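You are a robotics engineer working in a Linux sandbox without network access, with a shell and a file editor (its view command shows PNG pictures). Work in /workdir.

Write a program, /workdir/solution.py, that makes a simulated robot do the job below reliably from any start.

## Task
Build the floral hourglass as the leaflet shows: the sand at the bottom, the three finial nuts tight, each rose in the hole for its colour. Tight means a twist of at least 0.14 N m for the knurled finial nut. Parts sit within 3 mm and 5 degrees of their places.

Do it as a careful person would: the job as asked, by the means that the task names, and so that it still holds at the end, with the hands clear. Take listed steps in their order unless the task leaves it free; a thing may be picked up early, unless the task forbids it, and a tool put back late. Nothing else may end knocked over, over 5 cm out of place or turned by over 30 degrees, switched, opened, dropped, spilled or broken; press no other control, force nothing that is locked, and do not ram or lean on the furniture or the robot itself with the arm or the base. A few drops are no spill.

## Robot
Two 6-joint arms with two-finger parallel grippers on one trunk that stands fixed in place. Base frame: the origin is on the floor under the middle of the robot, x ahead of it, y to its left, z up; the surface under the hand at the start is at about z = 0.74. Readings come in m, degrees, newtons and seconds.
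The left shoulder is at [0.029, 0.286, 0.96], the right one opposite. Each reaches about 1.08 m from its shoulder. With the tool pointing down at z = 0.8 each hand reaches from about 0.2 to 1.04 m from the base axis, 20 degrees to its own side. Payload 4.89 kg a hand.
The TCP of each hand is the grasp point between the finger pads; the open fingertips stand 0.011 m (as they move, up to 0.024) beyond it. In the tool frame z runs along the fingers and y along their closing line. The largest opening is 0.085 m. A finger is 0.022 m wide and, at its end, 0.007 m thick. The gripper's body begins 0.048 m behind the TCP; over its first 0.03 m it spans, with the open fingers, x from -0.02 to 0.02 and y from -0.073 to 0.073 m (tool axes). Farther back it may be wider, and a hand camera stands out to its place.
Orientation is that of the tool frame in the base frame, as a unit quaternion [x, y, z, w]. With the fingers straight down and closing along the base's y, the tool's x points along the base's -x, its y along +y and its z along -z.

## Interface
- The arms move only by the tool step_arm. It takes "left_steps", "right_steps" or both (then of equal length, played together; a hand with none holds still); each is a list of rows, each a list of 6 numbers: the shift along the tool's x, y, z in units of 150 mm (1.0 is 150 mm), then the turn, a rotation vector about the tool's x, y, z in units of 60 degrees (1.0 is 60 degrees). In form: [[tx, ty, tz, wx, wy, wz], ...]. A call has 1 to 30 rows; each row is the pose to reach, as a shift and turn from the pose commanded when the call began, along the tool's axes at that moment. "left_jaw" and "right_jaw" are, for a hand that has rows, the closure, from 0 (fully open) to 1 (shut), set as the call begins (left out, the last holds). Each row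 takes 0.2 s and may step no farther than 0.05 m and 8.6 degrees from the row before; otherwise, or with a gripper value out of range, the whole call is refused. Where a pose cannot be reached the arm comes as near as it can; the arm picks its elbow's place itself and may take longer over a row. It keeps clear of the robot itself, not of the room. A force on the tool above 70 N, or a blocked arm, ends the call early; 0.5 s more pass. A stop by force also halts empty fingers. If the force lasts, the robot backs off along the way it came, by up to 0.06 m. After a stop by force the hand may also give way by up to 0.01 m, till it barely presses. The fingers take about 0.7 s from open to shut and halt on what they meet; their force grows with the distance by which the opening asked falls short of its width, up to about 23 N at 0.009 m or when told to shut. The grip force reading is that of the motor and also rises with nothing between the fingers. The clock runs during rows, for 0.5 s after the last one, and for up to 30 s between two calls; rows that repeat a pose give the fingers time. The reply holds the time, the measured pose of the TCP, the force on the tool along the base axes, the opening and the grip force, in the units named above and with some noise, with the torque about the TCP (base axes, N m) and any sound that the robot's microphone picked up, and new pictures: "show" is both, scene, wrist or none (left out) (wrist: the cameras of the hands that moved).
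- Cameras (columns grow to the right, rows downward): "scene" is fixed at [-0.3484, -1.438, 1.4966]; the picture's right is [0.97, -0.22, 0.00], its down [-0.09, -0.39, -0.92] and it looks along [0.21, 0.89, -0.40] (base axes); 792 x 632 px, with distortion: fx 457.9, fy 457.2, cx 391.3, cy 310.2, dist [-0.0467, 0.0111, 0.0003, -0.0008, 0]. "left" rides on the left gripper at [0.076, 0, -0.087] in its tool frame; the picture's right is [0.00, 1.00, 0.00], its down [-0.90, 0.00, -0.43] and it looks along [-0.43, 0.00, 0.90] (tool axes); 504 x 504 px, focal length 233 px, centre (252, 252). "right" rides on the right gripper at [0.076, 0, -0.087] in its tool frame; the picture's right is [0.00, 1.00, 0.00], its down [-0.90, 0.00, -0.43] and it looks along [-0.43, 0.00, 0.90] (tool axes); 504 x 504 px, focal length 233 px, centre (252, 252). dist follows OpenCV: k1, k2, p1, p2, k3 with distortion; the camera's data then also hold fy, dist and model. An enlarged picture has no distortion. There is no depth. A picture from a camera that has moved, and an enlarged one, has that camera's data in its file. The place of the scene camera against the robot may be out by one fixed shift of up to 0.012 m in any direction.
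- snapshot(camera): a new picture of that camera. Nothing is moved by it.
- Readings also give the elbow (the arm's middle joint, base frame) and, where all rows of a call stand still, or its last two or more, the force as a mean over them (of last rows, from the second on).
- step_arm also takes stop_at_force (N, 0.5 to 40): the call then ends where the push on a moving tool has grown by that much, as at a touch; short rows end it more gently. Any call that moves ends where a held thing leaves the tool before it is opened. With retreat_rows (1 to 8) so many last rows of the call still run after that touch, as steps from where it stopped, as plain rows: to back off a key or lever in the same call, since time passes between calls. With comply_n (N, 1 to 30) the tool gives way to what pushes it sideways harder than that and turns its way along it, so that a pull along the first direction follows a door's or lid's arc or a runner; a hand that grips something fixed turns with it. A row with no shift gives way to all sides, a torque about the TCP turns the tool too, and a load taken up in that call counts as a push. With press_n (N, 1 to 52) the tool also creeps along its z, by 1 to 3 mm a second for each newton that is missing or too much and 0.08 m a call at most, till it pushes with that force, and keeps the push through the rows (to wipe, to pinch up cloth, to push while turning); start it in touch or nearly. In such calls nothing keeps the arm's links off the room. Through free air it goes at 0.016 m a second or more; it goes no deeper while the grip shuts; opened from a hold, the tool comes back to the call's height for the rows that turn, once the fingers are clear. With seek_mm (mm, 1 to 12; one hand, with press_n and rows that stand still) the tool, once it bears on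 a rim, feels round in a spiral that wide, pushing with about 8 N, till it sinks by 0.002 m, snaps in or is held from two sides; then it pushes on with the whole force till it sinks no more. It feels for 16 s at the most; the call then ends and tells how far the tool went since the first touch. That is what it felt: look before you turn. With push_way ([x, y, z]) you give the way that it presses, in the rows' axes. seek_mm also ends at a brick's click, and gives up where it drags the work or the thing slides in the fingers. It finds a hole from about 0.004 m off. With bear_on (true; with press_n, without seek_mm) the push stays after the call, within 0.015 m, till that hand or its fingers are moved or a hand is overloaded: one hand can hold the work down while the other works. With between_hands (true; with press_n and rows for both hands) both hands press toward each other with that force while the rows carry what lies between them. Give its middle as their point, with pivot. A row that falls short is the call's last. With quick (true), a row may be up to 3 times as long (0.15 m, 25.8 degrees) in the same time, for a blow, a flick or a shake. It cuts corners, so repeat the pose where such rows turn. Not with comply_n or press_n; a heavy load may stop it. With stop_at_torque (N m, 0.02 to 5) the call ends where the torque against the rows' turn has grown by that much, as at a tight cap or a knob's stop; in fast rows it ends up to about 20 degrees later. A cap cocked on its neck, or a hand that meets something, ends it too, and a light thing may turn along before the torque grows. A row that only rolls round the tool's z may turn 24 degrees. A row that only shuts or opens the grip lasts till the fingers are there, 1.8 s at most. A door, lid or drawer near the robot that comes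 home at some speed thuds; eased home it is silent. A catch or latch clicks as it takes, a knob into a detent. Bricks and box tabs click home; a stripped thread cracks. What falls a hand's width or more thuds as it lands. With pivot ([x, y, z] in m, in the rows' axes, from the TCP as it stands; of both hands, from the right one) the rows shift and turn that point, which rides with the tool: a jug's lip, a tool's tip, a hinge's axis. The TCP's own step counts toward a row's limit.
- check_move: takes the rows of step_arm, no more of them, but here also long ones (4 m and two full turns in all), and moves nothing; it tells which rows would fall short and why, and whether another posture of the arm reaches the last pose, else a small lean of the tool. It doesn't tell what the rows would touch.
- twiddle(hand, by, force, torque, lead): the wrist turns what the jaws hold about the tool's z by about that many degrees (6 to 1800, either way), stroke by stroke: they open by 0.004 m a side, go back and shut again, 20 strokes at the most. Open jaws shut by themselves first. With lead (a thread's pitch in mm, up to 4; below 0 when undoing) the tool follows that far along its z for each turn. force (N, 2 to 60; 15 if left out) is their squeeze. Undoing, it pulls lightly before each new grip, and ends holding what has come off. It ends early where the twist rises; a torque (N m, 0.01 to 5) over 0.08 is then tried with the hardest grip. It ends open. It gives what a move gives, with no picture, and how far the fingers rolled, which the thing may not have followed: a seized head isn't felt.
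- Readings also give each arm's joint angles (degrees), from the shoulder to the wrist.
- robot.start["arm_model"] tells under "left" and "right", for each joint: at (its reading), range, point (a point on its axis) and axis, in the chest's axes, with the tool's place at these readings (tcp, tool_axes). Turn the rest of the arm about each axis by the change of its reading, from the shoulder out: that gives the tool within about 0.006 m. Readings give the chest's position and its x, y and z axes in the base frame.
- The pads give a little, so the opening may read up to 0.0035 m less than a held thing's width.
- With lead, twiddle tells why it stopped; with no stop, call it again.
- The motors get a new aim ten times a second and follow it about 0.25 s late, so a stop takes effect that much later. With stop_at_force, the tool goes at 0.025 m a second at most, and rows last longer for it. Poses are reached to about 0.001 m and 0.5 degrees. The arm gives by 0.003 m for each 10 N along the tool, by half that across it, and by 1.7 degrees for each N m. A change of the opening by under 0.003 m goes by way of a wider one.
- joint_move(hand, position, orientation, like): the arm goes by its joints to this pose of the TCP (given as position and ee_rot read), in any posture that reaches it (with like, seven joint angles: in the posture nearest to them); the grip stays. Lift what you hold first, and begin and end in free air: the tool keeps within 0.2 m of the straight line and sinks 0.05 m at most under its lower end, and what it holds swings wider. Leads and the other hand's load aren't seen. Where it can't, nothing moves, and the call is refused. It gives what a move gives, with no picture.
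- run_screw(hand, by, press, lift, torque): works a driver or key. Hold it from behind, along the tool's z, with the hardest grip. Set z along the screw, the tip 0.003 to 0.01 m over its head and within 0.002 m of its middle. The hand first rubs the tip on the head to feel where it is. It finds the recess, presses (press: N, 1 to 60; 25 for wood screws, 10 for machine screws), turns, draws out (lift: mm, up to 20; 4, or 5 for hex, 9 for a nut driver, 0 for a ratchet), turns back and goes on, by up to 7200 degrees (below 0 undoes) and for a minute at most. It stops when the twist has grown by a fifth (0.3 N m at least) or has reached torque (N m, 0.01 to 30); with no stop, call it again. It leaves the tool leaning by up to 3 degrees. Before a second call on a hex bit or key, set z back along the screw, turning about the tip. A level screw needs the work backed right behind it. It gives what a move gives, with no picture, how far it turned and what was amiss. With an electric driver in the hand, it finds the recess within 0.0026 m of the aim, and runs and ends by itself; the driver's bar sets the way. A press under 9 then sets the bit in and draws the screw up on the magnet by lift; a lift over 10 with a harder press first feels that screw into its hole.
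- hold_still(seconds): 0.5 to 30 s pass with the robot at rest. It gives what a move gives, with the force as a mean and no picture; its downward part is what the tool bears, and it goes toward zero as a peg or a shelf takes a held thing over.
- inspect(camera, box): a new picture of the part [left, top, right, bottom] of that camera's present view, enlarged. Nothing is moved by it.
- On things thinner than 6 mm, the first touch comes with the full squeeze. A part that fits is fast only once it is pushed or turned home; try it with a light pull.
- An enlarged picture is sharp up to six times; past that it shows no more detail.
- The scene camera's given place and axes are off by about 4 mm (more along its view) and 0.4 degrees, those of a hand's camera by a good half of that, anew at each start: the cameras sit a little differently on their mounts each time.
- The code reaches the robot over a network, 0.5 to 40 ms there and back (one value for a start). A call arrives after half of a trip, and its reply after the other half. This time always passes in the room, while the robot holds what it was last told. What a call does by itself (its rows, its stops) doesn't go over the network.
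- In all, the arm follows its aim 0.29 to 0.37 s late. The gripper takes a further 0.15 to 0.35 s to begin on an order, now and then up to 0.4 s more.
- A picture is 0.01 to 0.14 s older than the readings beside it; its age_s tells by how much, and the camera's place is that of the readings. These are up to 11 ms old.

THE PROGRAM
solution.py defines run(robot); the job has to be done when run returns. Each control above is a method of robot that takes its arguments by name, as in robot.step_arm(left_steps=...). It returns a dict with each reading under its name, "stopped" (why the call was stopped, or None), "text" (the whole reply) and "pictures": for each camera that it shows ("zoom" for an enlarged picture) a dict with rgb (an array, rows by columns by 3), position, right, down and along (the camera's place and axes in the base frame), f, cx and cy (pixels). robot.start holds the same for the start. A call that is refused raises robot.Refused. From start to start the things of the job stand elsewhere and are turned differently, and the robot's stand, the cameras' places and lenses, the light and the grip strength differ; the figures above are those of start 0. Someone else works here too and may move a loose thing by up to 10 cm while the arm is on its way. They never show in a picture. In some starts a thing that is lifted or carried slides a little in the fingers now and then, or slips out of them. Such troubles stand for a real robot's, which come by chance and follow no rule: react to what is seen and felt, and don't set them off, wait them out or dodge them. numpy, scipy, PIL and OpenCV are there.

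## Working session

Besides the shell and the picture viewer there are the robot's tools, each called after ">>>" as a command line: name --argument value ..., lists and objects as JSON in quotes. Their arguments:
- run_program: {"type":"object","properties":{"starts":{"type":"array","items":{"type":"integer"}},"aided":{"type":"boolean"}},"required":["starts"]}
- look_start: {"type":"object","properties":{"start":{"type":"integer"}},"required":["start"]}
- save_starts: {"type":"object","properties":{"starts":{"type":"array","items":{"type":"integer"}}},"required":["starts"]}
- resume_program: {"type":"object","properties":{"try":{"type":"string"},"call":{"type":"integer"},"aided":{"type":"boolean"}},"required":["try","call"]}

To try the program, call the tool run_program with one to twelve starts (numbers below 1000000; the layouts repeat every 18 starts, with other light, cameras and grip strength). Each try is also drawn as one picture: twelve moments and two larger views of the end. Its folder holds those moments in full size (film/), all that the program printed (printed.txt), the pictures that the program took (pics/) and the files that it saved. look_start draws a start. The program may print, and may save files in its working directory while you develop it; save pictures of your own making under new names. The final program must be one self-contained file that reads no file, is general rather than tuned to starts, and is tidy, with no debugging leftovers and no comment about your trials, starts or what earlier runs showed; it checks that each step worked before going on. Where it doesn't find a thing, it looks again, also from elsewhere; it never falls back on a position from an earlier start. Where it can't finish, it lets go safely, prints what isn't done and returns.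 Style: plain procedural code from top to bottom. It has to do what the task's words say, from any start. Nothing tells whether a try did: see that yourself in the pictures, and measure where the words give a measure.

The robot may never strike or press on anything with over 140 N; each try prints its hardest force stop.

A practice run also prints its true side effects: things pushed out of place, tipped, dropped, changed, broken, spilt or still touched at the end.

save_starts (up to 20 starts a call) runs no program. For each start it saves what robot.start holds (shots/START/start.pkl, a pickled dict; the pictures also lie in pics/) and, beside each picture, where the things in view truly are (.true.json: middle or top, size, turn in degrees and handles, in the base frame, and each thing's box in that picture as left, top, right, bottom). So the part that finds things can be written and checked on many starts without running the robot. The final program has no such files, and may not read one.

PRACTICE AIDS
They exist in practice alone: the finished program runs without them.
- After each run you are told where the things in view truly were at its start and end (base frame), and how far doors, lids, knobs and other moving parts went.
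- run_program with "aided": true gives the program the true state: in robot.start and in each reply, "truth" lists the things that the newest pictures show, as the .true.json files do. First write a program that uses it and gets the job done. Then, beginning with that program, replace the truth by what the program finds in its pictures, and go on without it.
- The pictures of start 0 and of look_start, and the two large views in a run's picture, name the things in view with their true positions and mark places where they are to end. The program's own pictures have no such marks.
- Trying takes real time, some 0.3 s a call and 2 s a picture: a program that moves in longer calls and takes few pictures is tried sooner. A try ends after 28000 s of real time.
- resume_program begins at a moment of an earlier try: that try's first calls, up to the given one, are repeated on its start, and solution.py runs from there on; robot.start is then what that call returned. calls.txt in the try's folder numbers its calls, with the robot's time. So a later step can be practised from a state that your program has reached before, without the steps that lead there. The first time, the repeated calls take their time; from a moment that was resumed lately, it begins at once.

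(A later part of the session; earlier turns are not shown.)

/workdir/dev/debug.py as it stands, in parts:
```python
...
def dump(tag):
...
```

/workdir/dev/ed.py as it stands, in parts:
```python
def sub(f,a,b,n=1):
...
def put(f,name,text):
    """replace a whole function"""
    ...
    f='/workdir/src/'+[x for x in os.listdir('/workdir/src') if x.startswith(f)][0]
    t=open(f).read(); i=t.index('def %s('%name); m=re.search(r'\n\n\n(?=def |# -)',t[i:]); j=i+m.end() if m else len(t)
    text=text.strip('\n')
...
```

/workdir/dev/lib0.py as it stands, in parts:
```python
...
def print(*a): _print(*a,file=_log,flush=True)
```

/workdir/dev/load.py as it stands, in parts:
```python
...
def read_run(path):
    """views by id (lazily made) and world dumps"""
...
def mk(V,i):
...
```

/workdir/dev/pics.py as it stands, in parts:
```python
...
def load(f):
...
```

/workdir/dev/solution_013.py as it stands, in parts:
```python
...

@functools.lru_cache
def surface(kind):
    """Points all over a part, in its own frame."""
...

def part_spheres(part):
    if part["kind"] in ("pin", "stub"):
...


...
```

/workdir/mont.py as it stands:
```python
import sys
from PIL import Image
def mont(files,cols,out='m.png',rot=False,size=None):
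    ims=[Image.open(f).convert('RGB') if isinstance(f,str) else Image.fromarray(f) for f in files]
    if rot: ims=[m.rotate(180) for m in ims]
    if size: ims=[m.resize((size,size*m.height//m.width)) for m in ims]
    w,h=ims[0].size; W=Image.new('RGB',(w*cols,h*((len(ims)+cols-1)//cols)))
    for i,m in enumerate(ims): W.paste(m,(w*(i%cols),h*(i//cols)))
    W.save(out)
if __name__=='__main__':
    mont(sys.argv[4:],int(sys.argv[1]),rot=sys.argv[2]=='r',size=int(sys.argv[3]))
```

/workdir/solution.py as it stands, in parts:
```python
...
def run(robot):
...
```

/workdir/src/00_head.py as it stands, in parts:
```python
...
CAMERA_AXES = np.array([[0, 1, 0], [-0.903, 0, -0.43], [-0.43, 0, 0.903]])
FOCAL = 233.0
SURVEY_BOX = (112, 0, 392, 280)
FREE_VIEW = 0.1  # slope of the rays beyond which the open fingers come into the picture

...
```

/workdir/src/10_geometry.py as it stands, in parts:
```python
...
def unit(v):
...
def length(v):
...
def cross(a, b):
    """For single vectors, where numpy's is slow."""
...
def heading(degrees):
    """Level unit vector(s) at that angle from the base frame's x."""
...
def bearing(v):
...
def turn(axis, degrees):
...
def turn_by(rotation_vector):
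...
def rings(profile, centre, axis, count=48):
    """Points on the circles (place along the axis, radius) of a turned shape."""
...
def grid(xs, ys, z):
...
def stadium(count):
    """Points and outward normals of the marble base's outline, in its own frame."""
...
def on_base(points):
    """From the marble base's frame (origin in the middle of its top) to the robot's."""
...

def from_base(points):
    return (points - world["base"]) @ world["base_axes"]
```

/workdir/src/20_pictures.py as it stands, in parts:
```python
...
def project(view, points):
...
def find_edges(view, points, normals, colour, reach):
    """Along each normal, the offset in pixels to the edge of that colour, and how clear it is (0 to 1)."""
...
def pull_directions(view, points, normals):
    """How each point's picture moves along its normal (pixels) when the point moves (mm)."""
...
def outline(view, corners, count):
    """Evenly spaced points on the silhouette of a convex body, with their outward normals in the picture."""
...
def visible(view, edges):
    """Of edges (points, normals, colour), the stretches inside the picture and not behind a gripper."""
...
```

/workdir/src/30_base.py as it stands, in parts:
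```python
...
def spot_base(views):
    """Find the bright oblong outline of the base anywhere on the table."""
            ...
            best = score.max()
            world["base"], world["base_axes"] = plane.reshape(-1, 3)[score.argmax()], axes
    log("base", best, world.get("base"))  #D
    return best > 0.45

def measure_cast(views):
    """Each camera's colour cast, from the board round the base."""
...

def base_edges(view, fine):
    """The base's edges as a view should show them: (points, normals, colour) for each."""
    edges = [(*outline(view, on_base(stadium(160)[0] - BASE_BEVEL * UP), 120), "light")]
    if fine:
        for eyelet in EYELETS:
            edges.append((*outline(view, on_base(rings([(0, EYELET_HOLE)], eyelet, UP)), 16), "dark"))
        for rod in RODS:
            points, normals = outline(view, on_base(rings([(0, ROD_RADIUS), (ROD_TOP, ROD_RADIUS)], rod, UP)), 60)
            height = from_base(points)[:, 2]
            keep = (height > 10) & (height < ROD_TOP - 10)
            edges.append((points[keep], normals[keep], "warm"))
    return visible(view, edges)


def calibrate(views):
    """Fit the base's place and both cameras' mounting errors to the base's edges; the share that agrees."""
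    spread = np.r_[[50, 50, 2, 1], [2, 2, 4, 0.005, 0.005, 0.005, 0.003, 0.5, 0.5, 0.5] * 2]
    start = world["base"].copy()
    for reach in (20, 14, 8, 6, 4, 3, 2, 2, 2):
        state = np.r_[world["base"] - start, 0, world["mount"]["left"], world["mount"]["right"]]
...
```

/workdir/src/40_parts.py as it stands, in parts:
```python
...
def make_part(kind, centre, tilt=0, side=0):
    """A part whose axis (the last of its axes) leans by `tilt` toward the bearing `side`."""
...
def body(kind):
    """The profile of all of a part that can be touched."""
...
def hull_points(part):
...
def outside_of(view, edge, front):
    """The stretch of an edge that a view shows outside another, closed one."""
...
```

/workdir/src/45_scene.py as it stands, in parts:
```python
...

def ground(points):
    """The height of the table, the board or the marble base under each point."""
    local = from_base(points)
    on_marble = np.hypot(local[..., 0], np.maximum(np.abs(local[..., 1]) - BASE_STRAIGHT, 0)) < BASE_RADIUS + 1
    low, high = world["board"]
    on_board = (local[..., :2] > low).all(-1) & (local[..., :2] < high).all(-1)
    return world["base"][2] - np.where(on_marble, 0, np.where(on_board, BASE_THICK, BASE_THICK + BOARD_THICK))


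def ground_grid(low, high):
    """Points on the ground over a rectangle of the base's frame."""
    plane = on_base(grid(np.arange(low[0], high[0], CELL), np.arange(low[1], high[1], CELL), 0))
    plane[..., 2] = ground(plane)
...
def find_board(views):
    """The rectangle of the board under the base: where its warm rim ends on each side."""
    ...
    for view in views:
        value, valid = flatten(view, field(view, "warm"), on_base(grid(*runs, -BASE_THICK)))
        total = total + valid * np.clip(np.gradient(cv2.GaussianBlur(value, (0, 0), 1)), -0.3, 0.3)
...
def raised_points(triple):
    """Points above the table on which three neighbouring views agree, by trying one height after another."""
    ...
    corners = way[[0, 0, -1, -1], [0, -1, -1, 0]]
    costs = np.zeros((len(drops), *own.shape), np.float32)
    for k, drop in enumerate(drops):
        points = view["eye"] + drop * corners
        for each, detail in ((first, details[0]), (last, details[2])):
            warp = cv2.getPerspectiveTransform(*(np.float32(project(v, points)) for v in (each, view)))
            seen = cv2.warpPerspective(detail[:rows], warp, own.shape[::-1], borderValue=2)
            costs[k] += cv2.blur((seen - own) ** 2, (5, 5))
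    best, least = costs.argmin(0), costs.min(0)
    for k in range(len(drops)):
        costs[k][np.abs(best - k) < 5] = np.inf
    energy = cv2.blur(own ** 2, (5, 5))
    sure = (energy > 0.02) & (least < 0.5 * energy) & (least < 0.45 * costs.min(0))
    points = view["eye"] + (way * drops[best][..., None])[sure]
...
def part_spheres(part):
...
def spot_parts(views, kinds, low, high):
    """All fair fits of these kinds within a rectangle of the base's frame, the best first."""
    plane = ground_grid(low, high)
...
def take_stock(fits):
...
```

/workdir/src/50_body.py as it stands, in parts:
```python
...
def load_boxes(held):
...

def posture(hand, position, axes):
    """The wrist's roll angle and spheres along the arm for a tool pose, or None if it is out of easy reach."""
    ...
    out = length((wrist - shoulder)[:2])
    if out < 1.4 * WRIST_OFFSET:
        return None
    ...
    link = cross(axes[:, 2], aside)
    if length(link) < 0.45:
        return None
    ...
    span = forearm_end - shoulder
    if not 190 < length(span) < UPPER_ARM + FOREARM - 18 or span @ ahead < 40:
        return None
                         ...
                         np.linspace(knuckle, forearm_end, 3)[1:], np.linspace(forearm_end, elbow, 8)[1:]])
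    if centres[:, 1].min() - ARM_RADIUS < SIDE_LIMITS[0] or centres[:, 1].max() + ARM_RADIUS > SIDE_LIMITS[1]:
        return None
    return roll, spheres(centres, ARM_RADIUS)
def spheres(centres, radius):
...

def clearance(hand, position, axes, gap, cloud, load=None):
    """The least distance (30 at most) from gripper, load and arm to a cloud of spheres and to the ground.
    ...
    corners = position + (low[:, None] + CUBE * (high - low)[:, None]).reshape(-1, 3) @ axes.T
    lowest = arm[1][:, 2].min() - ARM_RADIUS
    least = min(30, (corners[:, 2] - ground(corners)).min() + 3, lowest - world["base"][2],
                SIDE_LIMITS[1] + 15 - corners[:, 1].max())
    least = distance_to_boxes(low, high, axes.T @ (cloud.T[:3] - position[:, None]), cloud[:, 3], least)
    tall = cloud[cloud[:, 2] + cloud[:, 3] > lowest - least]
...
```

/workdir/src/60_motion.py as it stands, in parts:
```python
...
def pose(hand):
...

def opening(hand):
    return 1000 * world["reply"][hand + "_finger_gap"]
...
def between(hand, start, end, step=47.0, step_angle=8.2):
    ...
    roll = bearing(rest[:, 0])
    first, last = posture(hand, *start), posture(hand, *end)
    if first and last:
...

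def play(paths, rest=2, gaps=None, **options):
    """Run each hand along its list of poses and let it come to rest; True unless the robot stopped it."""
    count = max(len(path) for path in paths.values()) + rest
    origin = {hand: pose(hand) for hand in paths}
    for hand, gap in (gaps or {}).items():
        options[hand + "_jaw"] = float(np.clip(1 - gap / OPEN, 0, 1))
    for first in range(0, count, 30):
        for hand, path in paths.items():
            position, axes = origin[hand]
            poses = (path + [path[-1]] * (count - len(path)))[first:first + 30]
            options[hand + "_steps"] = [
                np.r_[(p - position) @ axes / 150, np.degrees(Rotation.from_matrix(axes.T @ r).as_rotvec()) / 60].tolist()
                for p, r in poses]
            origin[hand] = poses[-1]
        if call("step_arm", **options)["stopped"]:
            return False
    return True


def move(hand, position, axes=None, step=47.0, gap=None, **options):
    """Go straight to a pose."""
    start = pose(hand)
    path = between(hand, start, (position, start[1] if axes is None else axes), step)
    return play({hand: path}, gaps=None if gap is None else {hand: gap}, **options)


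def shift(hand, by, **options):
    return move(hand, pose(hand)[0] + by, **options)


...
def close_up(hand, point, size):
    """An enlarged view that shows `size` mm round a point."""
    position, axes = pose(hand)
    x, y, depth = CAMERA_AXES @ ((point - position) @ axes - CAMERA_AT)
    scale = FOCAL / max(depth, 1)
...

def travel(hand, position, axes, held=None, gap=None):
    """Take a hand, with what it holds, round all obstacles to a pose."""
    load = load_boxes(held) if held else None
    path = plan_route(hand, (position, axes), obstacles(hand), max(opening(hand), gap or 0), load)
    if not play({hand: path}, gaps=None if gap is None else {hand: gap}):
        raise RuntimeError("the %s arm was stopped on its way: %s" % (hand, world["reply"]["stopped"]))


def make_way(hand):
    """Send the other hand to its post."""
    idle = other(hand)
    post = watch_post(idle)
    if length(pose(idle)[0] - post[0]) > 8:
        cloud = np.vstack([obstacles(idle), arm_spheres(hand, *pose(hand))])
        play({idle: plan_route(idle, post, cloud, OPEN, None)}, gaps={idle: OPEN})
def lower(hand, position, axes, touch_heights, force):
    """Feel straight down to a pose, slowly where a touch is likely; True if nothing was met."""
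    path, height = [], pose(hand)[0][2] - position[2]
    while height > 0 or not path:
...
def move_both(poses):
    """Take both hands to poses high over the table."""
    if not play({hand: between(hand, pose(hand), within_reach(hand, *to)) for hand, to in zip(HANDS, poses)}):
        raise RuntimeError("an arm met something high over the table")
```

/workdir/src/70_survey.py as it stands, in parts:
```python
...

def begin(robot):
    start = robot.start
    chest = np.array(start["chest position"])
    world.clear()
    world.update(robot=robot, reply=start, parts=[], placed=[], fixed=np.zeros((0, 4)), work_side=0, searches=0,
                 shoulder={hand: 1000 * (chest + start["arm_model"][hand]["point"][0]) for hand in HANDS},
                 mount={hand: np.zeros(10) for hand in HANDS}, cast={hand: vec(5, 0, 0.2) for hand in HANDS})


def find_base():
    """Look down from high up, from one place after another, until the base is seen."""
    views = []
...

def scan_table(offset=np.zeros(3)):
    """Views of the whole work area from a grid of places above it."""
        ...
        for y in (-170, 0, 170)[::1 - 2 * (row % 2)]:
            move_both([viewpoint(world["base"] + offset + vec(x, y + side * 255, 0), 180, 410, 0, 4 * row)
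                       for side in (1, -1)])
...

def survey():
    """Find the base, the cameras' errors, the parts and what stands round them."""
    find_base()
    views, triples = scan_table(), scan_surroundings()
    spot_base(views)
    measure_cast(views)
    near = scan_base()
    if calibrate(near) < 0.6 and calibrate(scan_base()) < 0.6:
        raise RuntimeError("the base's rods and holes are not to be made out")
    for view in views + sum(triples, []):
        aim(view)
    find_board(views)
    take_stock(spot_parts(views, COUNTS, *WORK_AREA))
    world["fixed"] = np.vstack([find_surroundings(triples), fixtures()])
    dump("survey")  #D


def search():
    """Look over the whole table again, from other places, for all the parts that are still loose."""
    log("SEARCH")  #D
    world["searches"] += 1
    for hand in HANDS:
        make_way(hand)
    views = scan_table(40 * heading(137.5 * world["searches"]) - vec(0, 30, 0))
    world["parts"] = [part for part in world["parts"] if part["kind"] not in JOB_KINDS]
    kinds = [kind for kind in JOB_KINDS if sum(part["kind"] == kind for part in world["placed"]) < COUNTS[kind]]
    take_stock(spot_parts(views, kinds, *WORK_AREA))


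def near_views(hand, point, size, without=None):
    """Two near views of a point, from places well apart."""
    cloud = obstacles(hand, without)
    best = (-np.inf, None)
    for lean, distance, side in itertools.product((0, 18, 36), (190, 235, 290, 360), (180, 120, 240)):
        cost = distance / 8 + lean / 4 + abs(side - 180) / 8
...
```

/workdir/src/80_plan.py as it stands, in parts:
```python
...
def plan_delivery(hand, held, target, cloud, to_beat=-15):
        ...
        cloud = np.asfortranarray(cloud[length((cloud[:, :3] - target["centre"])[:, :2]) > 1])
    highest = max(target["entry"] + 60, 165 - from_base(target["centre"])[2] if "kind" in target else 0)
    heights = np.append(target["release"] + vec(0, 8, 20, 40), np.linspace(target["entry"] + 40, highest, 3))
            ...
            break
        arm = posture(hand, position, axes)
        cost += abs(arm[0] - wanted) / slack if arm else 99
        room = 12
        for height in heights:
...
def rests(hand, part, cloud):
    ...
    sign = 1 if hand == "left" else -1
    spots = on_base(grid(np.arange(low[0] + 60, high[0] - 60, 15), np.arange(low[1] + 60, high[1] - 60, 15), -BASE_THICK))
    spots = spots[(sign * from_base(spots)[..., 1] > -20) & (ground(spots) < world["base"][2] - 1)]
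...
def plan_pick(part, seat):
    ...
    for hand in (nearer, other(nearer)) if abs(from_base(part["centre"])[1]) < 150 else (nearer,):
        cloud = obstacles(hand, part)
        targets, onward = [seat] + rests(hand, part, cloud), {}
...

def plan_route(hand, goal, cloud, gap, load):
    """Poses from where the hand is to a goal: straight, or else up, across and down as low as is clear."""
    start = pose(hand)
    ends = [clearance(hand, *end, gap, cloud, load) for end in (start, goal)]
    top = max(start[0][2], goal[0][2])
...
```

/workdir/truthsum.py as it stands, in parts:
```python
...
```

View /workdir/m.png

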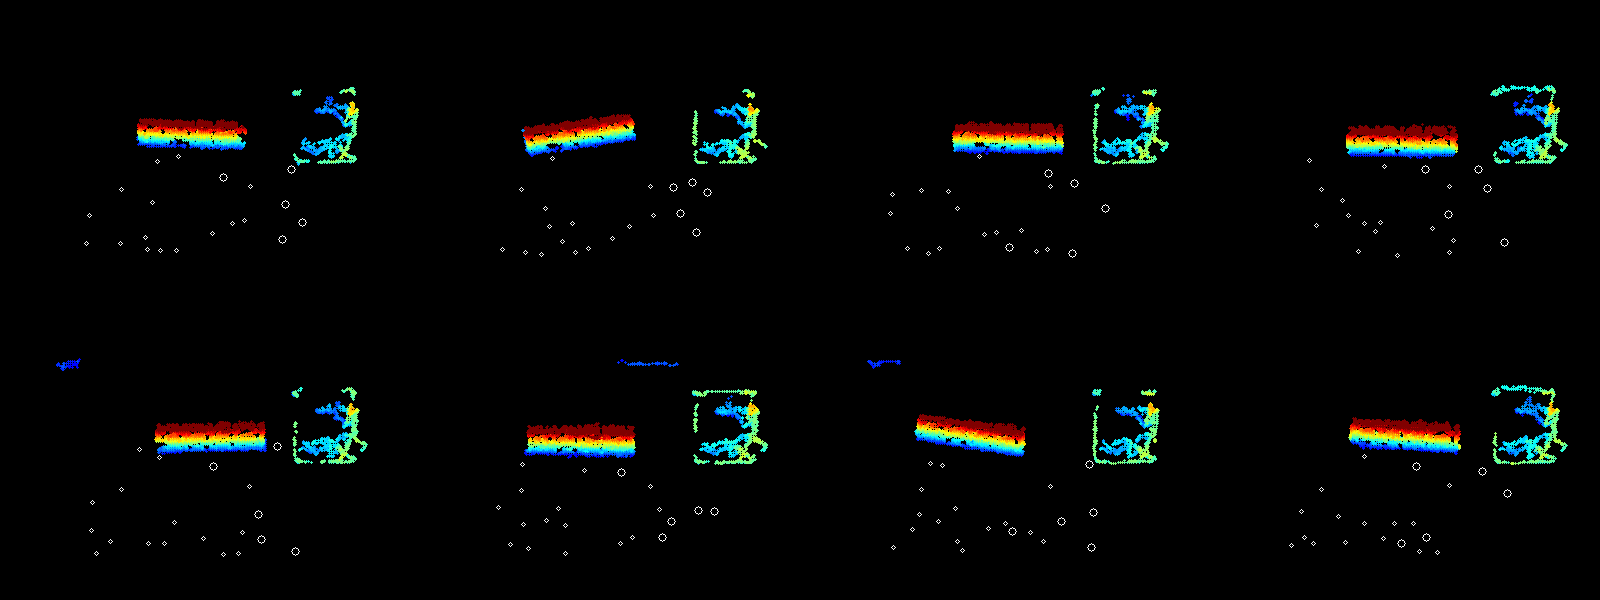

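```bash
cd /workdir && sort -rn /tmp/ps.txt | head -3; cat > /tmp/e1.py <<'E'
exec(open('/workdir/dev/ed.py').read())
# frames
put('10','from_base','''
def from_base(points):
    return (points - world["base"]) @ world["base_axes"]


def on_site(points):
    """From the frame of the work place, which is where the base stood at first, to the robot's."""
    return world["site"] + np.asarray(points, float) @ world["site_axes"].T


def from_site(points):
    return (points - world["site"]) @ world["site_axes"]
''')
put('45','ground','''
def ground(points):
    """The height of the table, the board or the marble base under each point."""
    local = from_base(points)
    on_marble = np.hypot(local[..., 0], np.maximum(np.abs(local[..., 1]) - BASE_STRAIGHT, 0)) < BASE_RADIUS + 1
    local, (low, high) = from_site(points)[..., :2], world["board"]
    on_board = ((local > low) & (local < high)).all(-1)
    return world["base"][2] - np.where(on_marble, 0, np.where(on_board, BASE_THICK, BASE_THICK + BOARD_THICK))
''')
sub('45','''over a rectangle of the base's frame."""
    plane = on_base(''','''over a rectangle of the work place."""
    plane = on_site(''')
sub('45','on_base(grid(*runs, -BASE_THICK))','on_site(grid(*runs, -BASE_THICK))')
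sub('45','''    costs = np.zeros((len(drops), *own.shape), np.float32)
    for k, drop in enumerate(drops):
        points = view["eye"] + drop * corners
''','''    energy = cv2.blur(own ** 2, (5, 5)) + 1e-6
    costs = np.zeros((len(drops), *own.shape), np.uint8)
    for k, drop in enumerate(drops):
        points, cost = view["eye"] + drop * corners, 0
''')
sub('45','''            costs[k] += cv2.blur((seen - own) ** 2, (5, 5))
''','''            cost = cost + cv2.blur((seen - own) ** 2, (5, 5))
        costs[k] = np.clip(200 * cost / energy, 1, 255)
''')
sub('45','''< 5] = np.inf
    energy = cv2.blur(own ** 2, (5, 5))
    sure = (energy > 0.02) & (least < 0.5 * energy) &''','''< 5] = 255
    sure = (energy > 0.02) & (least < 100) &''')
put('45','find_surroundings','''
def clusters(points, link, least):
    """The groups of at least so many points that hang together by steps no longer than `link`."""
    tree = cKDTree(points)
    groups = connected_components(tree.sparse_distance_matrix(tree, link))[1]
    return [points[groups == k] for k in np.flatnonzero(np.bincount(groups) >= least)]


def rim_round(points):
    """Points along the rectangle that fits round some points best, each as high as the nearest one on its border."""
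    def border(axes):
        local = (points @ axes)[:, :2]
        return np.minimum(local - local.min(0), local.max(0) - local).min(1) < 12

    axes = max((turn(UP, a) for a in range(-45, 45)), key=lambda each: border(each).sum())
    local = (points @ axes)[border(axes)]
    box = grid(*(np.linspace(run.min(), run.max(), int(np.ptp(run) / 9) + 2) for run in local.T[:2]), 0)
    rim = np.vstack([box[0], box[-1], box[:, 0], box[:, -1]])
    rim[:, 2] = local[cdist(rim[:, :2], local[:, :2]).argmin(1), 2]
    return rim @ axes.T


def find_surroundings(triples):
    """Columns of spheres under all that is tall and large round the board."""
    points = np.vstack([raised_points(triple) for triple in triples])
    points = points[ground(points) < world["base"][2] - BASE_THICK - 1]
    known = np.vstack([part_spheres(part) for part in world["parts"]] + [np.zeros((1, 4))])
    points = points[cKDTree(known[:, :3]).query(points)[0] > 14]
    points = points[cKDTree(points).query_ball_point(points, 7, return_length=True) >= 10]
    if not len(points):
        return np.zeros((0, 4))
    cells, index = np.unique(np.round(points / 9).astype(int), axis=0, return_inverse=True)
    points = np.column_stack([ndimage.mean(points[:, k], index.ravel(), range(len(cells))) for k in range(3)])
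    points = np.vstack(clusters(points, 22, 6) + [points[:1]])
    points = np.vstack([points[:0]] + [np.vstack([thing, rim_round(thing)]) for thing in clusters(points, 50, 30)])
    below = np.vstack([points - drop * UP for drop in (15, 30, 45, 60)])
    below = below[np.unique(np.round(below / 15), axis=0, return_index=True)[1]]
    return spheres(np.vstack([points, below[below[:, 2] > ground(below)]]), 5)
''')
put('45','fixtures','''
def board_spheres():
    """Spheres along the board's edges and over the stands on it."""
    low, high = world["board"]
    board = grid(np.linspace(low[0], high[0], 50), np.linspace(low[1], high[1], 140), -BASE_THICK)
    found = [spheres(on_site(np.vstack([board[0], board[-1], board[:, 0], board[:, -1]])), -1.5)]
    for part in world["parts"]:
        if part["kind"] in STANDS:
            top = body(part["kind"])[0][0]
            found.append(spheres(rings([(top, r) for r in (8, 15, 22)], part["centre"], UP, 24), 0))
    return np.vstack(found)


def base_spheres():
    """Spheres along the base's rods, ring and edges."""
    rods = [rod + np.outer(np.arange(ROD_TOP - ROD_RADIUS, 0, -4), UP) for rod in RODS]
    edges = [stadium(120)[0] - drop * UP for drop in (0, 8, 16)] + [rings([(9, 29), (9, 26), (4, 29)], 0, UP, 36)]
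    return np.vstack([spheres(on_base(np.vstack(rods)), ROD_RADIUS), spheres(on_base(np.vstack(edges)), -1.5)])


def fitted():
    """The parts that are in their seats."""
    return [make_part(seat["kind"], seat["centre"]) for seat in world["seats"] if seat["done"]]
''')
sub('45','''within a rectangle of the base's frame, the best first."""''','''within a rectangle of the work place, the best first."""')
sub('45','''        taken = world["parts"] + world["placed"] + [fit''','''        for view in views:
            view["fields"].clear()
        taken = world["parts"] + fitted() + [fit''')
sub('45','''        known = world["parts"] + world["placed"]
        in_tower = length(from_base(fit["centre"])[:2]) < 52 and not world["placed"]
''','''        known = world["parts"] + fitted()
        in_tower = length(from_base(fit["centre"])[:2]) < 52 and fit["score"] < 0.6
''')
sub('45','''EYELETS[:, :2]).min() < 4
''','''EYELETS[:, :2]).min() < 4 and fit["kind"] not in ROSES
''')
E
python3 /tmp/e1.py; cat > /tmp/b.py <<'E'
exec(open('/workdir/dev/load.py').read())
ims=[]
for s in ('012_start0','012_start4','013_start3','013_start6','013_start7','013_start9'):
    V,W=read_run(s); world.update(W[0][1]); world.update(site=world['base'],site_axes=world['base_axes'],seats=[])
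    t=time.time(); F=find_surroundings([[mk(V,i) for i in (21,23,25)],[mk(V,i) for i in (22,24,26)]]); print(len(F),time.time()-t)
    L=from_base(F[:,:3])
    im=np.zeros((400,400,3),np.uint8)
    for p in L[np.argsort(L[:,2])]:
        c=cv2.applyColorMap(np.uint8([[np.clip((p[2]+33)*1.5,0,255)]]),cv2.COLORMAP_JET)[0,0][::-1]
        cv2.circle(im,(int(200-p[1]/4),int(300-p[0]/4)),1,c.tolist(),-1)
    for q in world['parts']:
        if q['kind'] in JOB_KINDS:
            p=from_base(q['centre']); cv2.circle(im,(int(200-p[1]/4),int(300-p[0]/4)),4 if q['kind'] in ROSES else 2,(255,255,255),1)
    ims.append(im[130:])
from PIL import Image
Image.fromarray(np.vstack([np.hstack(ims[:3]),np.hstack(ims[3:])])).save('/workdir/m.png')
E
export OMP_NUM_THREADS=1 OPENBLAS_NUM_THREADS=1; python3 /tmp/b.py
```

```text
4377 1.150099754333496
4938 1.0813982486724854
4744 1.0125279426574707
4899 0.97707200050354
5034 0.9946770668029785
4905 1.007192850112915  File "/tmp/e1.py", line 117
    sub('45','''EYELETS[:, :2]).min() < 4
                              ^
SyntaxError: closing parenthesis ')' does not match opening parenthesis '[' on line 111
```

View /workdir/m.png

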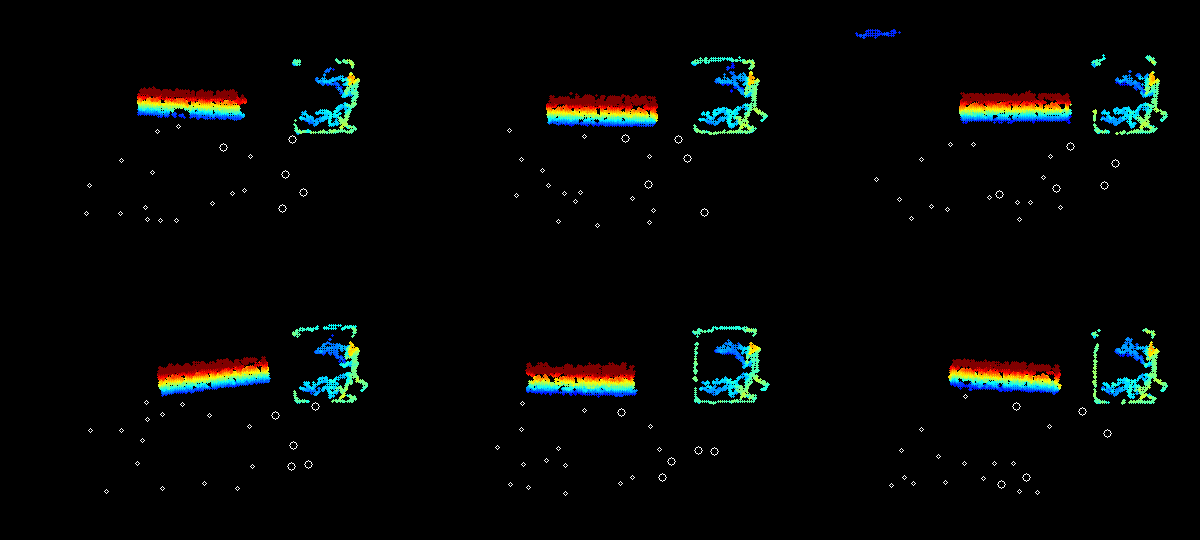

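```bash
cd /workdir && python3 - <<'E'
t=open('/tmp/e1.py').read()
t=t.replace('''work place, the best first."""')''','''work place, the best first."""\'\'\')''')
open('/tmp/e1.py','w').write(t)
E
python3 /tmp/e1.py && export OMP_NUM_THREADS=1 OPENBLAS_NUM_THREADS=1 && python3 /tmp/b.py
```

```text
Traceback (most recent call last):
  File "/tmp/b.py", line 5, in <module>
    t=time.time(); F=find_surroundings([[mk(V,i) for i in (21,23,25)],[mk(V,i) for i in (22,24,26)]]); print(len(F),time.time()-t)
                     ~~~~~~~~~~~~~~~~~^^^^^^^^^^^^^^^^^^^^^^^^^^^^^^^^^^^^^^^^^^^^^^^^^^^^^^^^^^^^^^^
  File "/workdir/src/45_scene.py", line 90, in find_surroundings
    known = np.vstack([part_spheres(part) for part in world["parts"]] + [np.zeros((1, 4))])
                       ~~~~~~~~~~~~^^^^^^
  File "/workdir/src/45_scene.py", line 132, in part_spheres
    return spheres(part["centre"] + surface(part["kind"]) @ part["axes"].T, 0.3)
                                    ^^^^^^^
NameError: name 'surface' is not defined
```

View /workdir/m.png

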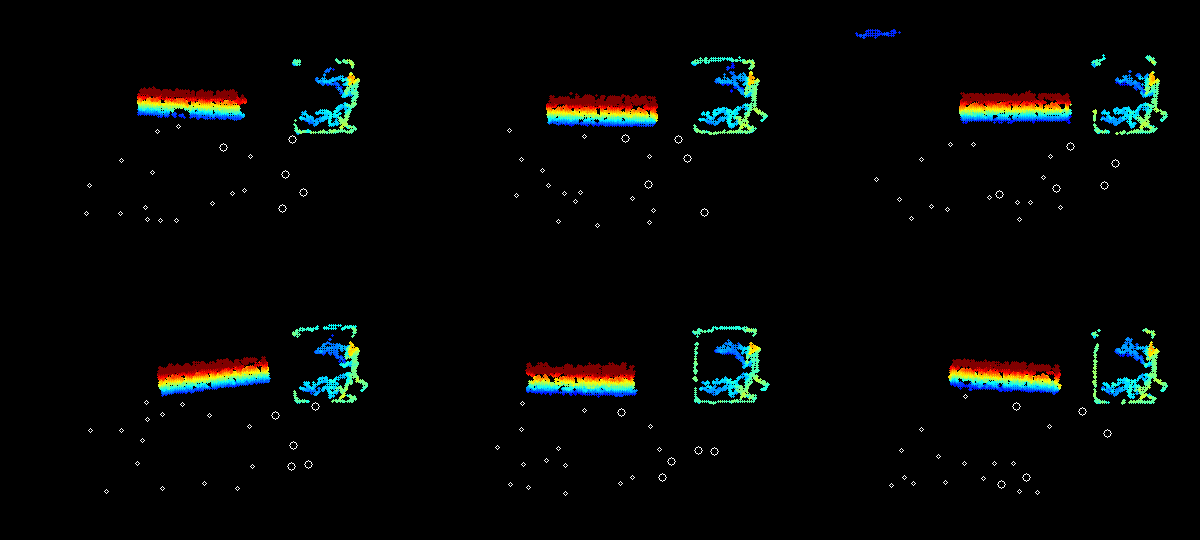

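```bash
cd /workdir && sed -i 's/(?=def |# -)/(?=def |# -|@)/' dev/ed.py && python3 - <<'E'
exec(open('/workdir/dev/ed.py').read())
t=open('dev/solution_013.py').read(); i=t.index('@functools.lru_cache\ndef surface'); j=t.index('def part_spheres')
sub('45','def part_spheres',t[i:j]+'def part_spheres')
E
export OMP_NUM_THREADS=1 OPENBLAS_NUM_THREADS=1 && rm m.png && python3 /tmp/b.py
```

```text
4989 1.0829098224639893
5555 1.1828906536102295
5511 1.2851834297180176
5562 1.1207680702209473
5682 1.119293451309204
5453 1.150681734085083
```

View /workdir/m.png

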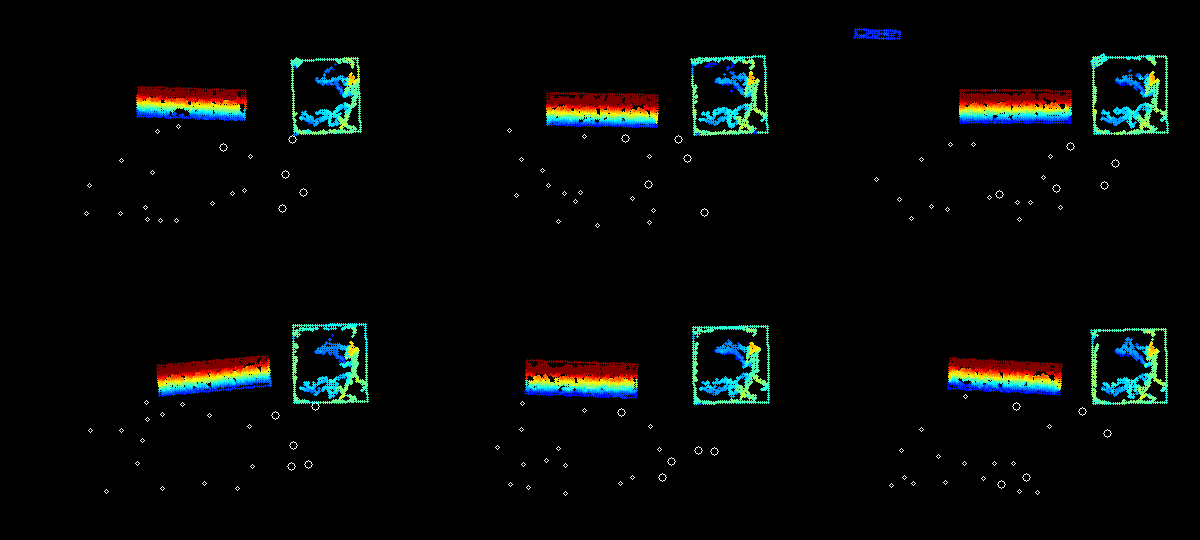

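```bash
cd /workdir && cat > /tmp/e2.py <<'E'
exec(open('/workdir/dev/ed.py').read())
put('45','rim_round','''
def rim_round(points):
    """Points along the rectangle that fits round some points best, each as high as the nearest one on its border."""
    def depth(axes):
        local = (points @ axes)[:, :2]
        return np.minimum(local - local.min(0), local.max(0) - local).min(1)

    axes = max((turn(UP, a) for a in range(-45, 45)), key=lambda each: np.exp(-depth(each) / 6).sum())
    local = (points @ axes)[depth(axes) < 12]
    box = grid(*(np.linspace(run.min() + 3, run.max() - 3, int(np.ptp(run) / 9) + 2) for run in local.T[:2]), 0)
    rim = np.vstack([box[0], box[-1], box[:, 0], box[:, -1]])
    rim[:, 2] = local[cdist(rim[:, :2], local[:, :2]).argmin(1), 2]
    return rim @ axes.T
''')
# base
put('30','base_edges','''
def base_edges(view, fine):
    """The base's edges as a view should show them: (points, normals, colour) for each."""
    edges = [(*outline(view, on_base(stadium(160)[0] - BASE_BEVEL * UP), 120), "light")]
    if fine:
        for eyelet in EYELETS:
            edges.append((*outline(view, on_base(rings([(0, EYELET_HOLE)], eyelet, UP)), 16), "dark"))
        for rod in RODS:
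            points, normals = outline(view, on_base(rings([(0, ROD_RADIUS), (ROD_TOP, ROD_RADIUS)], rod, UP)), 60)
            height = from_base(points)[:, 2]
            keep = (height > 10) & (height < ROD_TOP - 10)
            edges.append((points[keep], normals[keep], "warm"))
    held = [carried(world["held"], *pose(world["held"]["hand"]))] if "held" in world else []
    for part in fitted() + held:
        points, normals = outline(view, hull_points(part), 24)
        cover = points + 2 * unit(points - part["centre"]), normals
        edges = [outside_of(view, edge, cover) for edge in edges]
    return visible(view, edges)
''')
put('30','calibrate','''
def fit_base(views, cameras_too=False):
    """Fit the base's place, and perhaps both cameras' mounting errors, to its edges; the share that agrees."""
    spread = np.r_[50, 50, 1, vec(2, *MOUNT_SPREAD, *MOUNT_SPREAD) * (1 if cameras_too else 1e-4)]
    total = np.zeros(24)
    for reach in (20, 14, 8, 6, 4, 3, 2, 2, 2):
        normal_matrix, pull, agree = np.diag(spread ** -2.0), -total / spread ** 2, [0]
        for view in views:
            for points, normals, colour in base_edges(view, reach < 8):
                offset, clear = find_edges(view, points, normals, colour, reach)
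                way = pull_directions(view, points, normals)
                first = 4 + 10 * HANDS.index(view["hand"])
                rows = np.zeros((len(points), 24))
                rows[:, [0, 1, 3]] = way
                rows[:, 2] = np.cross(points - world["base"], way)[:, 2]
                rows[:, first:first + 3] = -way @ view["axes"].T
                rows[:, first + 3:first + 6] = -np.cross(points - view["eye"], way) @ view["axes"].T
                rows[:, first + 6] = ((project(view, points) - view["middle"]) * normals).sum(1)
                rows[:, first + 7:first + 10] = -way
                weight = clear / (1 + (offset / (0.25 * reach)) ** 2) ** 2 / (0.25 * reach) ** 2
                normal_matrix += rows.T @ (rows * weight[:, None])
                pull += rows.T @ (offset * weight)
                agree.extend((clear > 0.2) & (np.abs(offset) < 1.2))
        step = np.linalg.solve(normal_matrix, pull)
        total += step
        place_base(world["base"] + step[[0, 1, 3]], turn_by(step[2] * UP) @ world["base_axes"])
        for k, hand in enumerate(HANDS):
            world["mount"][hand] = world["mount"][hand] + step[4 + 10 * k:14 + 10 * k]
        for view in views:
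            aim(view)
    if cameras_too: log("calibrated", np.mean(agree), world["base"], bearing(world["base_axes"][:, 0]), [world["mount"][h] * [1, 1, 1, 57, 57, 57, 100, 1, 1, 1] for h in HANDS])  #D
    return np.mean(agree)


def place_base(origin, axes):
    world.update(base=origin, base_axes=axes)
    for seat in world["seats"]:
        seat["centre"] = on_base(seat["place"])


def follow_base(views):
    """Keep track of the base, which may get pushed; False if the views do not show it near its place."""
    origin, axes, eyelets = world["base"], world["base_axes"], on_base(EYELETS)
    share = fit_base(views)
    log("  follow", (world["base"] - origin)[:2], bearing((axes.T @ world["base_axes"])[:, 0]), share, [v["id"] for v in views[:2]])  #D
    if share < 0.4 or length(on_base(EYELETS) - eyelets).max() < 0.8:
        place_base(origin, axes)
    return share >= 0.4
''')
sub('30','''            world["base"], world["base_axes"] = plane.reshape(-1, 3)[score.argmax()], axes
''','''            place_base(plane.reshape(-1, 3)[score.argmax()], axes)
''')
sub('00','FOCAL = 233.0\n','FOCAL = 233.0\nMOUNT_SPREAD = (2, 2, 4, 0.005, 0.005, 0.005, 0.003, 0.5, 0.5, 0.5)  # how large the errors of a camera may be\n')
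# body
put('50','arm_spheres','''
def arm_spheres(hand, position, axes, berth):
    """Spheres round an arm and its gripper, with the berth the other arm should give them."""
    local = vec([0, 45, -5], [0, -45, -5], [0, 45, -60], [0, -45, -60], [-20, 0, -110], [70, 0, -105], [0, 0, -40])
    arm = posture(hand, position, axes, slack=12)
    found = [spheres(position + local @ axes.T, 40)] + ([arm[1]] if arm else [])
    return np.vstack(found) + vec(0, 0, 0, berth)
''')
sub('50','def posture(hand, position, axes):','def posture(hand, position, axes, slack=0):')
sub('50','if out < 1.4 * WRIST_OFFSET:','if out < 1.4 * WRIST_OFFSET - slack:')
sub('50','if length(link) < 0.45:','if length(link) < 0.45 - slack / 200:')
sub('50','if not 190 < length(span) < UPPER_ARM + FOREARM - 18 or span @ ahead < 40:','if not 190 - slack < length(span) < UPPER_ARM + FOREARM - 18 + slack or span @ ahead < 40 - slack:')
sub('50','''    if centres[:, 1].min() - ARM_RADIUS < SIDE_LIMITS[0] or centres[:, 1].max() + ARM_RADIUS > SIDE_LIMITS[1]:
''','''    if min(centres[:, 1].min() - SIDE_LIMITS[0], SIDE_LIMITS[1] - centres[:, 1].max()) < ARM_RADIUS - slack:
''')
sub('50','def clearance(hand, position, axes, gap, cloud, load=None):','def clearance(hand, position, axes, gap, cloud, load=None, slack=0):')
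sub('50','''    arm = posture(hand, position, axes)
    if arm is None or abs(arm[0]) > ROLL_LIMIT:
        return -99.0''','''    arm = posture(hand, position, axes, slack)
    if arm is None or abs(arm[0]) > ROLL_LIMIT + slack:
        return -99.0''')
sub('50','''    lowest = arm[1][:, 2].min() - ARM_RADIUS
    least = min(30, (corners[:, 2] - ground(corners)).min() + 3, lowest - world["base"][2],
                SIDE_LIMITS[1] + 15 - corners[:, 1].max())
''','''    if corners[:, 1].max() > SIDE_LIMITS[1] + 5 + slack:
        return -99.0
    lowest = arm[1][:, 2].min() - ARM_RADIUS
    least = min(30, (corners[:, 2] - ground(corners)).min() + 3, lowest - world["base"][2])
''')
put('50','obstacles','''
def obstacles(hand, without=None, other_arm=None):
    """Spheres over all that a hand must keep clear of; the other arm is at its post unless it is given."""
    things = [part_spheres(part) for part in world["parts"] + fitted() if part is not without]
    if other_arm is None:
        other_arm = arm_spheres(other(hand), *watch_post(other(hand)), 25)
    return np.asfortranarray(np.vstack(things + [world["fixed"], base_spheres(), other_arm]))
''')
# motion
sub('60','''def opening(hand):''','''def ordered(hand):
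    """The pose that a hand was last sent to, from which the rows of its next call count."""
    return world["orders"][hand][:2]


def take_reading(hand):
    """Reckon a hand's ordered pose from its reading, after a call that ended of its own accord."""
    world["orders"][hand] = *pose(hand), 1


def opening(hand):''')
sub('60','first, last = posture(hand, *start), posture(hand, *end)','first, last = posture(hand, *start, 12), posture(hand, *end, 12)')
put('60','play','''
def play(paths, rest=2, gaps=None, **options):
    """Run each hand along its list of poses and let it come to rest; True unless the robot stopped it."""
    count = max(len(path) for path in paths.values()) + rest
    origin = {hand: ordered(hand) for hand in paths}
    for hand, gap in (gaps or {}).items():
        options[hand + "_jaw"] = float(np.clip(1 - gap / OPEN, 0, 1))
    for first in range(0, count, 30):
        for hand, path in paths.items():
            position, axes = origin[hand]
            poses = (path + [path[-1]] * (count - len(path)))[first:first + 30]
            options[hand + "_steps"] = [
                np.r_[(p - position) @ axes / 150, np.degrees(Rotation.from_matrix(axes.T @ r).as_rotvec()) / 60].tolist()
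                for p, r in poses]
            origin[hand] = poses[-1]
        stopped = call("step_arm", **options)["stopped"]
        if stopped:
            break
    for hand, (position, axes) in origin.items():
        error, readings = pose(hand)[0] - position, world["orders"][hand][2]
        log("      e", error, readings)  #D
        if stopped or length(error) > 6 or max(map(angle, pose(hand)[1].T, axes.T)) > (1.5 if rest else 6):
            take_reading(hand)
        elif rest and length(position - ordered(hand)[0]) + len(paths[hand]) > 1.9:
            world["orders"][hand] = position + error / (readings + 1), axes, min(readings + 1, 4)
        else:
            world["orders"][hand] = position, axes, readings
    return not stopped
''')
sub('60','''    start = pose(hand)
    path = between''','''    start = ordered(hand)
    path = between''')
sub('60','return move(hand, pose(hand)[0] + by, **options)','return move(hand, ordered(hand)[0] + by, **options)')
put('60','settle','''
def settle(hand, position, axes, within=0.7):
    """The tool stops a little differently each time: come down onto a pose until it reads close to it."""
    move(hand, position, axes, step=14, rest=1)
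    for _ in range(4):
        if length((pose(hand)[0] - position)[:2]) < within:
            break
        play({hand: [(position + 10 * UP, axes)] * 2 + [(position, axes)]}, rest=1)
''')
sub('60','''    position, axes = pose(hand)
    count = int(abs(degrees)''','''    position, axes = ordered(hand)
    count = int(abs(degrees)''')
sub('60','''    path = plan_route(hand, (position, axes), obstacles(hand), max(opening(hand), gap or 0), load)
''','''    cloud = obstacles(hand, other_arm=arm_spheres(other(hand), *ordered(other(hand)), 5))
    path = plan_route(hand, (position, axes), cloud, round(max(opening(hand), gap or 0)), load)
''')
put('60','make_way','''
def park(hand):
    post = watch_post(hand)
    if length(pose(hand)[0] - post[0]) > 8:
        travel(hand, *post, gap=OPEN)


def make_way(hand):
    """Send the other hand to its post, and this one first if it is in the way."""
    try:
        park(other(hand))
    except RuntimeError:
        park(hand)
        park(other(hand))
''')
sub('60','path, height = [], pose(hand)[0][2] - position[2]','path, height = [], ordered(hand)[0][2] - position[2]')
sub('60','between(hand, pose(hand), within_reach','between(hand, ordered(hand), within_reach')
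put('80','plan_route','''
def way_up(hand, position, axes, height):
    """Two stops: straight up from a pose as far as the arm reaches, then on to a height."""
    lifts = np.linspace(max(height - position[2], 0), 0, 16)
    lift = next((each for each in lifts if posture(hand, position + each * UP, axes)), 0)
    straight = position + lift * UP, axes
    return [straight, straight if lift == lifts[0] else within_reach(hand, position + lifts[0] * UP, axes)]


def plan_route(hand, goal, cloud, gap, load):
    """Stops on the way to a goal: straight up, across as low as is clear, and straight down."""
    start = ordered(hand)
    low, high = sorted((start[0][2], goal[0][2]))
    home = on_site(vec(-50, 240 if hand == "left" else -240, 0)), tool_axes(180)
    heights = np.r_[np.arange(low, high, 30), high + vec(0, 20, 40, 65, 90, 120, 170, 230)]
    detours = [], [(start[0], goal[1])], [(goal[0], start[1])], [home]
    for berth, vias, height in itertools.product((20, 10, 5), detours, heights):
        stops = [within_reach(hand, vec(*position[:2], height), axes) for position, axes in vias]
        stops = way_up(hand, *start, height) + stops + way_up(hand, *goal, height)[::-1]
        on_the_way = (each for leg in zip(stops, stops[1:]) for each in between(hand, *leg, berth + 5, 6))
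        if all(clearance(hand, *each, gap, cloud, load, 5) >= berth for each in itertools.chain(stops, on_the_way)):
            log("    route", len(stops), berth, height - high)  #D
            return stops + [goal]
    log("NO ROUTE", start[0], goal[0], [clearance(hand, *e, gap, cloud, load, 5) for e in (start, goal)], start[1][:, 2], goal[1][:, 2])  #D
    raise RuntimeError("no clear way for the %s arm" % hand)
''')
put('60','travel','''
def travel(hand, position, axes, held=None, gap=None):
    """Take a hand, with what it holds, round all obstacles to a pose; the fingers move once it is in the clear."""
    cloud = obstacles(hand, other_arm=arm_spheres(other(hand), *ordered(other(hand)), 5))
    stops = plan_route(hand, (position, axes), cloud, round(max(opening(hand), gap or 0)), held and load_boxes(held))
    legs = [between(hand, a, b) + [b] if length(a[0] - b[0]) > 0.1 or not np.allclose(a[1], b[1]) else []
            for a, b in zip([ordered(hand)] + stops, stops)]
    climbs_first = gap is not None and gap > opening(hand) + 3 and legs[0]
    if climbs_first and not play({hand: legs.pop(0)[:-1]}, rest=0) \\
            or not play({hand: sum(legs, []) or stops[-1:]}, rest=1, gaps=gap and {hand: gap}):
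        raise RuntimeError("the %s arm was stopped on its way: %s" % (hand, world["reply"]["stopped"]))
''')
# survey
put('70','begin','''
def begin(robot):
    start = robot.start
    chest = np.array(start["chest position"])
    world.clear()
    world.update(robot=robot, reply=start, orders={}, seats=seats(), parts=[], fixed=np.zeros((0, 4)), work_side=0,
                 shoulder={hand: 1000 * (chest + start["arm_model"][hand]["point"][0]) for hand in HANDS}, searches=0,
                 mount={hand: np.zeros(10) for hand in HANDS}, cast={hand: vec(5, 0, 0.2) for hand in HANDS})
    for hand in HANDS:
        take_reading(hand)
''')
sub('70','viewpoint(world["base"] + offset + vec(x, y + side * 255, 0)','viewpoint(middle + vec(x, y + side * 255, 0)')
sub('70','def scan_table(offset=np.zeros(3)):','def scan_table(middle):')
put('70','survey','''
def survey():
    """Find the base, the cameras' errors, the parts and what stands round them."""
    find_base()
    views, triples = scan_table(world["base"]), scan_surroundings()
    spot_base(views)
    measure_cast(views)
    if not any(fit_base(scan_base(), cameras_too=True) > 0.6 for _ in range(2)):
        raise RuntimeError("the base's rods and holes are not to be made out")
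    world.update(site=world["base"], site_axes=world["base_axes"])
    for view in views + sum(triples, []):
        aim(view)
    find_board(views)
    take_stock(spot_parts(views, COUNTS, *WORK_AREA))
    world["fixed"] = np.vstack([find_surroundings(triples), board_spheres()])
    dump("survey")  #D
''')
put('70','search','''
def search():
    """Look over the whole table again, from other places, for the base and all the parts that are still loose."""
    log("SEARCH")  #D
    world["searches"] += 1
    for hand in HANDS:
        make_way(hand)
    views = scan_table(world["site"] + 40 * heading(137.5 * world["searches"]) - vec(0, 30, 0))
    if not follow_base(views) and spot_base(views):
        fit_base(views)
    world["parts"] = [part for part in world["parts"] if part["kind"] not in JOB_KINDS]
    take_stock(spot_parts(views, [kind for kind in JOB_KINDS if still_to_fit(kind)], *WORK_AREA))


def still_to_fit(kind):
    return sum(seat["kind"] == kind and not seat["done"] for seat in world["seats"])
''')
sub('80','spots = on_base(grid(np.arange(low[0] + 60','spots = on_site(grid(np.arange(low[0] + 60')
E
python3 /tmp/e2.py; grep -n "placed\|fixtures" src/*.py; cat > /tmp/h.py <<'E'
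import re,glob
for r in ('012_start0','012_start4','013_start3','013_start6','013_start7','013_start9'):
    n=0
    for l in open(f'/workdir/runs/{r}/log.txt'):
        w=l.split()
        if len(w)>2 and w[1]=='STEP': k=w[2]; n=0
        if len(w)>2 and w[1]=='held':
            x=[float(a) for a in re.findall(r'-?\d+\.?\d*',re.sub(r'float\d+','',l.split('held')[1].split('])]')[0]))]; a,b=x[:len(x)//2],x[len(x)//2:]; n+=1
            if max(abs(p-q) for p,q in zip(a[:3],b[:3]))>1.2 and n<3: print(r[-1],k,a,b,l.split('])]')[1].strip())
E
python3 /tmp/h.py
```

```text
src/90_job.py:58:                world["placed"].append(make_part(kind, seat["centre"]))
0 sleeve [-2.2, -0.6, 2.3, 0.7, 0.67, 0.0] [1.0, -0.4, -0.7, 2.9, 0.65, 0.0] [57, 58]
0 bead [1.8, -0.1, -2.8, 2.2, 0.54, 0.0] [-4.7, -0.0, -1.8, 35.0, 0.52, 0.0] [64, 65]
0 cream [1.1, -0.5, -0.9, 4.4, 0.0, 0.0, 0.62] [2.4, -0.3, 10.7, 26.5, 0.0, 0.0, 0.54] [82, 83, 84]
4 sleeve [1.1, -1.7, -0.7, 0.7, 0.72, 0.0] [-3.4, -1.1, -10.8, 26.1, 0.3, 0.0] [54, 55]
4 bead [0.8, 0.2, -1.2, 4.6, 0.6, 0.0] [7.7, 0.8, -0.9, 45.0, 0.42, 0.0] [61, 62]
4 cream [0.0, 1.1, -1.5, 1.9, 0.0, 0.0, 0.77] [-2.4, 0.4, 9.5, 8.7, 0.0, 0.0, 0.69] [76, 77, 78]
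3 nut [-0.6, -0.7, 0.4, 1.3, 0.55, 0.44] [-8.6, -0.5, -12.8, 34.4, 0.02, 0.34] [126, 127]
3 nut [-0.4, -0.7, -0.1, 2.4, 0.22, 0.74] [4.9, -0.2, -9.0, 42.0, 0.0, 0.43] [133, 134]
3 nut [0.1, 0.1, -0.1, 0.5, 0.33, 0.48] [0.1, -0.5, 1.2, 18.8, 0.32, 0.35] [142, 143]
3 cream [-0.8, 1.8, -0.5, 3.2, 0.56, 0.42, 0.66] [0.7, 0.4, 0.5, 6.5, 0.6, 0.09, 0.73] [159, 160, 161]
6 bead [0.9, -0.8, 0.1, 3.4, 0.0, 0.48] [8.2, -0.0, 10.9, 34.8, 0.1, 0.27] [82, 83]
6 bead [0.2, 0.1, -0.7, 0.7, 0.74, 0.27] [7.4, 0.4, -12.3, 9.1, 0.61, 0.59] [89, 90]
6 nut [-0.3, 0.3, -0.0, 1.9, 0.7, 0.54] [2.0, 0.5, 0.9, 49.9, 0.65, 0.48] [124, 125]
6 nut [0.1, -0.3, -0.5, 1.6, 0.41, 0.48] [-7.3, -0.2, 8.1, 6.7, 0.3, 0.33] [131, 132]
6 nut [-0.9, -0.0, 0.5, 3.7, 0.22, 0.67] [-3.1, 0.3, 4.8, 6.3, 0.07, 0.54] [138, 139]
9 bead [-0.5, 0.4, -0.8, 5.7, 0.71, 0.36] [6.5, 0.3, -11.3, 9.3, 0.55, 0.52] [115, 116]
9 sleeve [0.4, 0.2, -0.4, 1.5, 0.71, 0.75] [-3.2, 0.3, -0.4, 6.8, 0.75, 0.8] [136, 137]
9 nut [-0.2, 0.8, -0.1, 0.5, 0.7, 0.44] [1.8, 0.9, 1.0, 46.5, 0.61, 0.37] [153, 154]
9 nut [-1.2, 0.9, 0.7, 1.1, 0.32, 0.46] [0.7, 0.2, 13.4, 5.7, 0.57, 0.26] [160, 161]
9 nut [0.8, -0.4, -1.5, 1.7, 0.13, 0.27] [-9.9, 0.1, 10.5, 23.5, 0.23, 0.4] [162, 163]
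```

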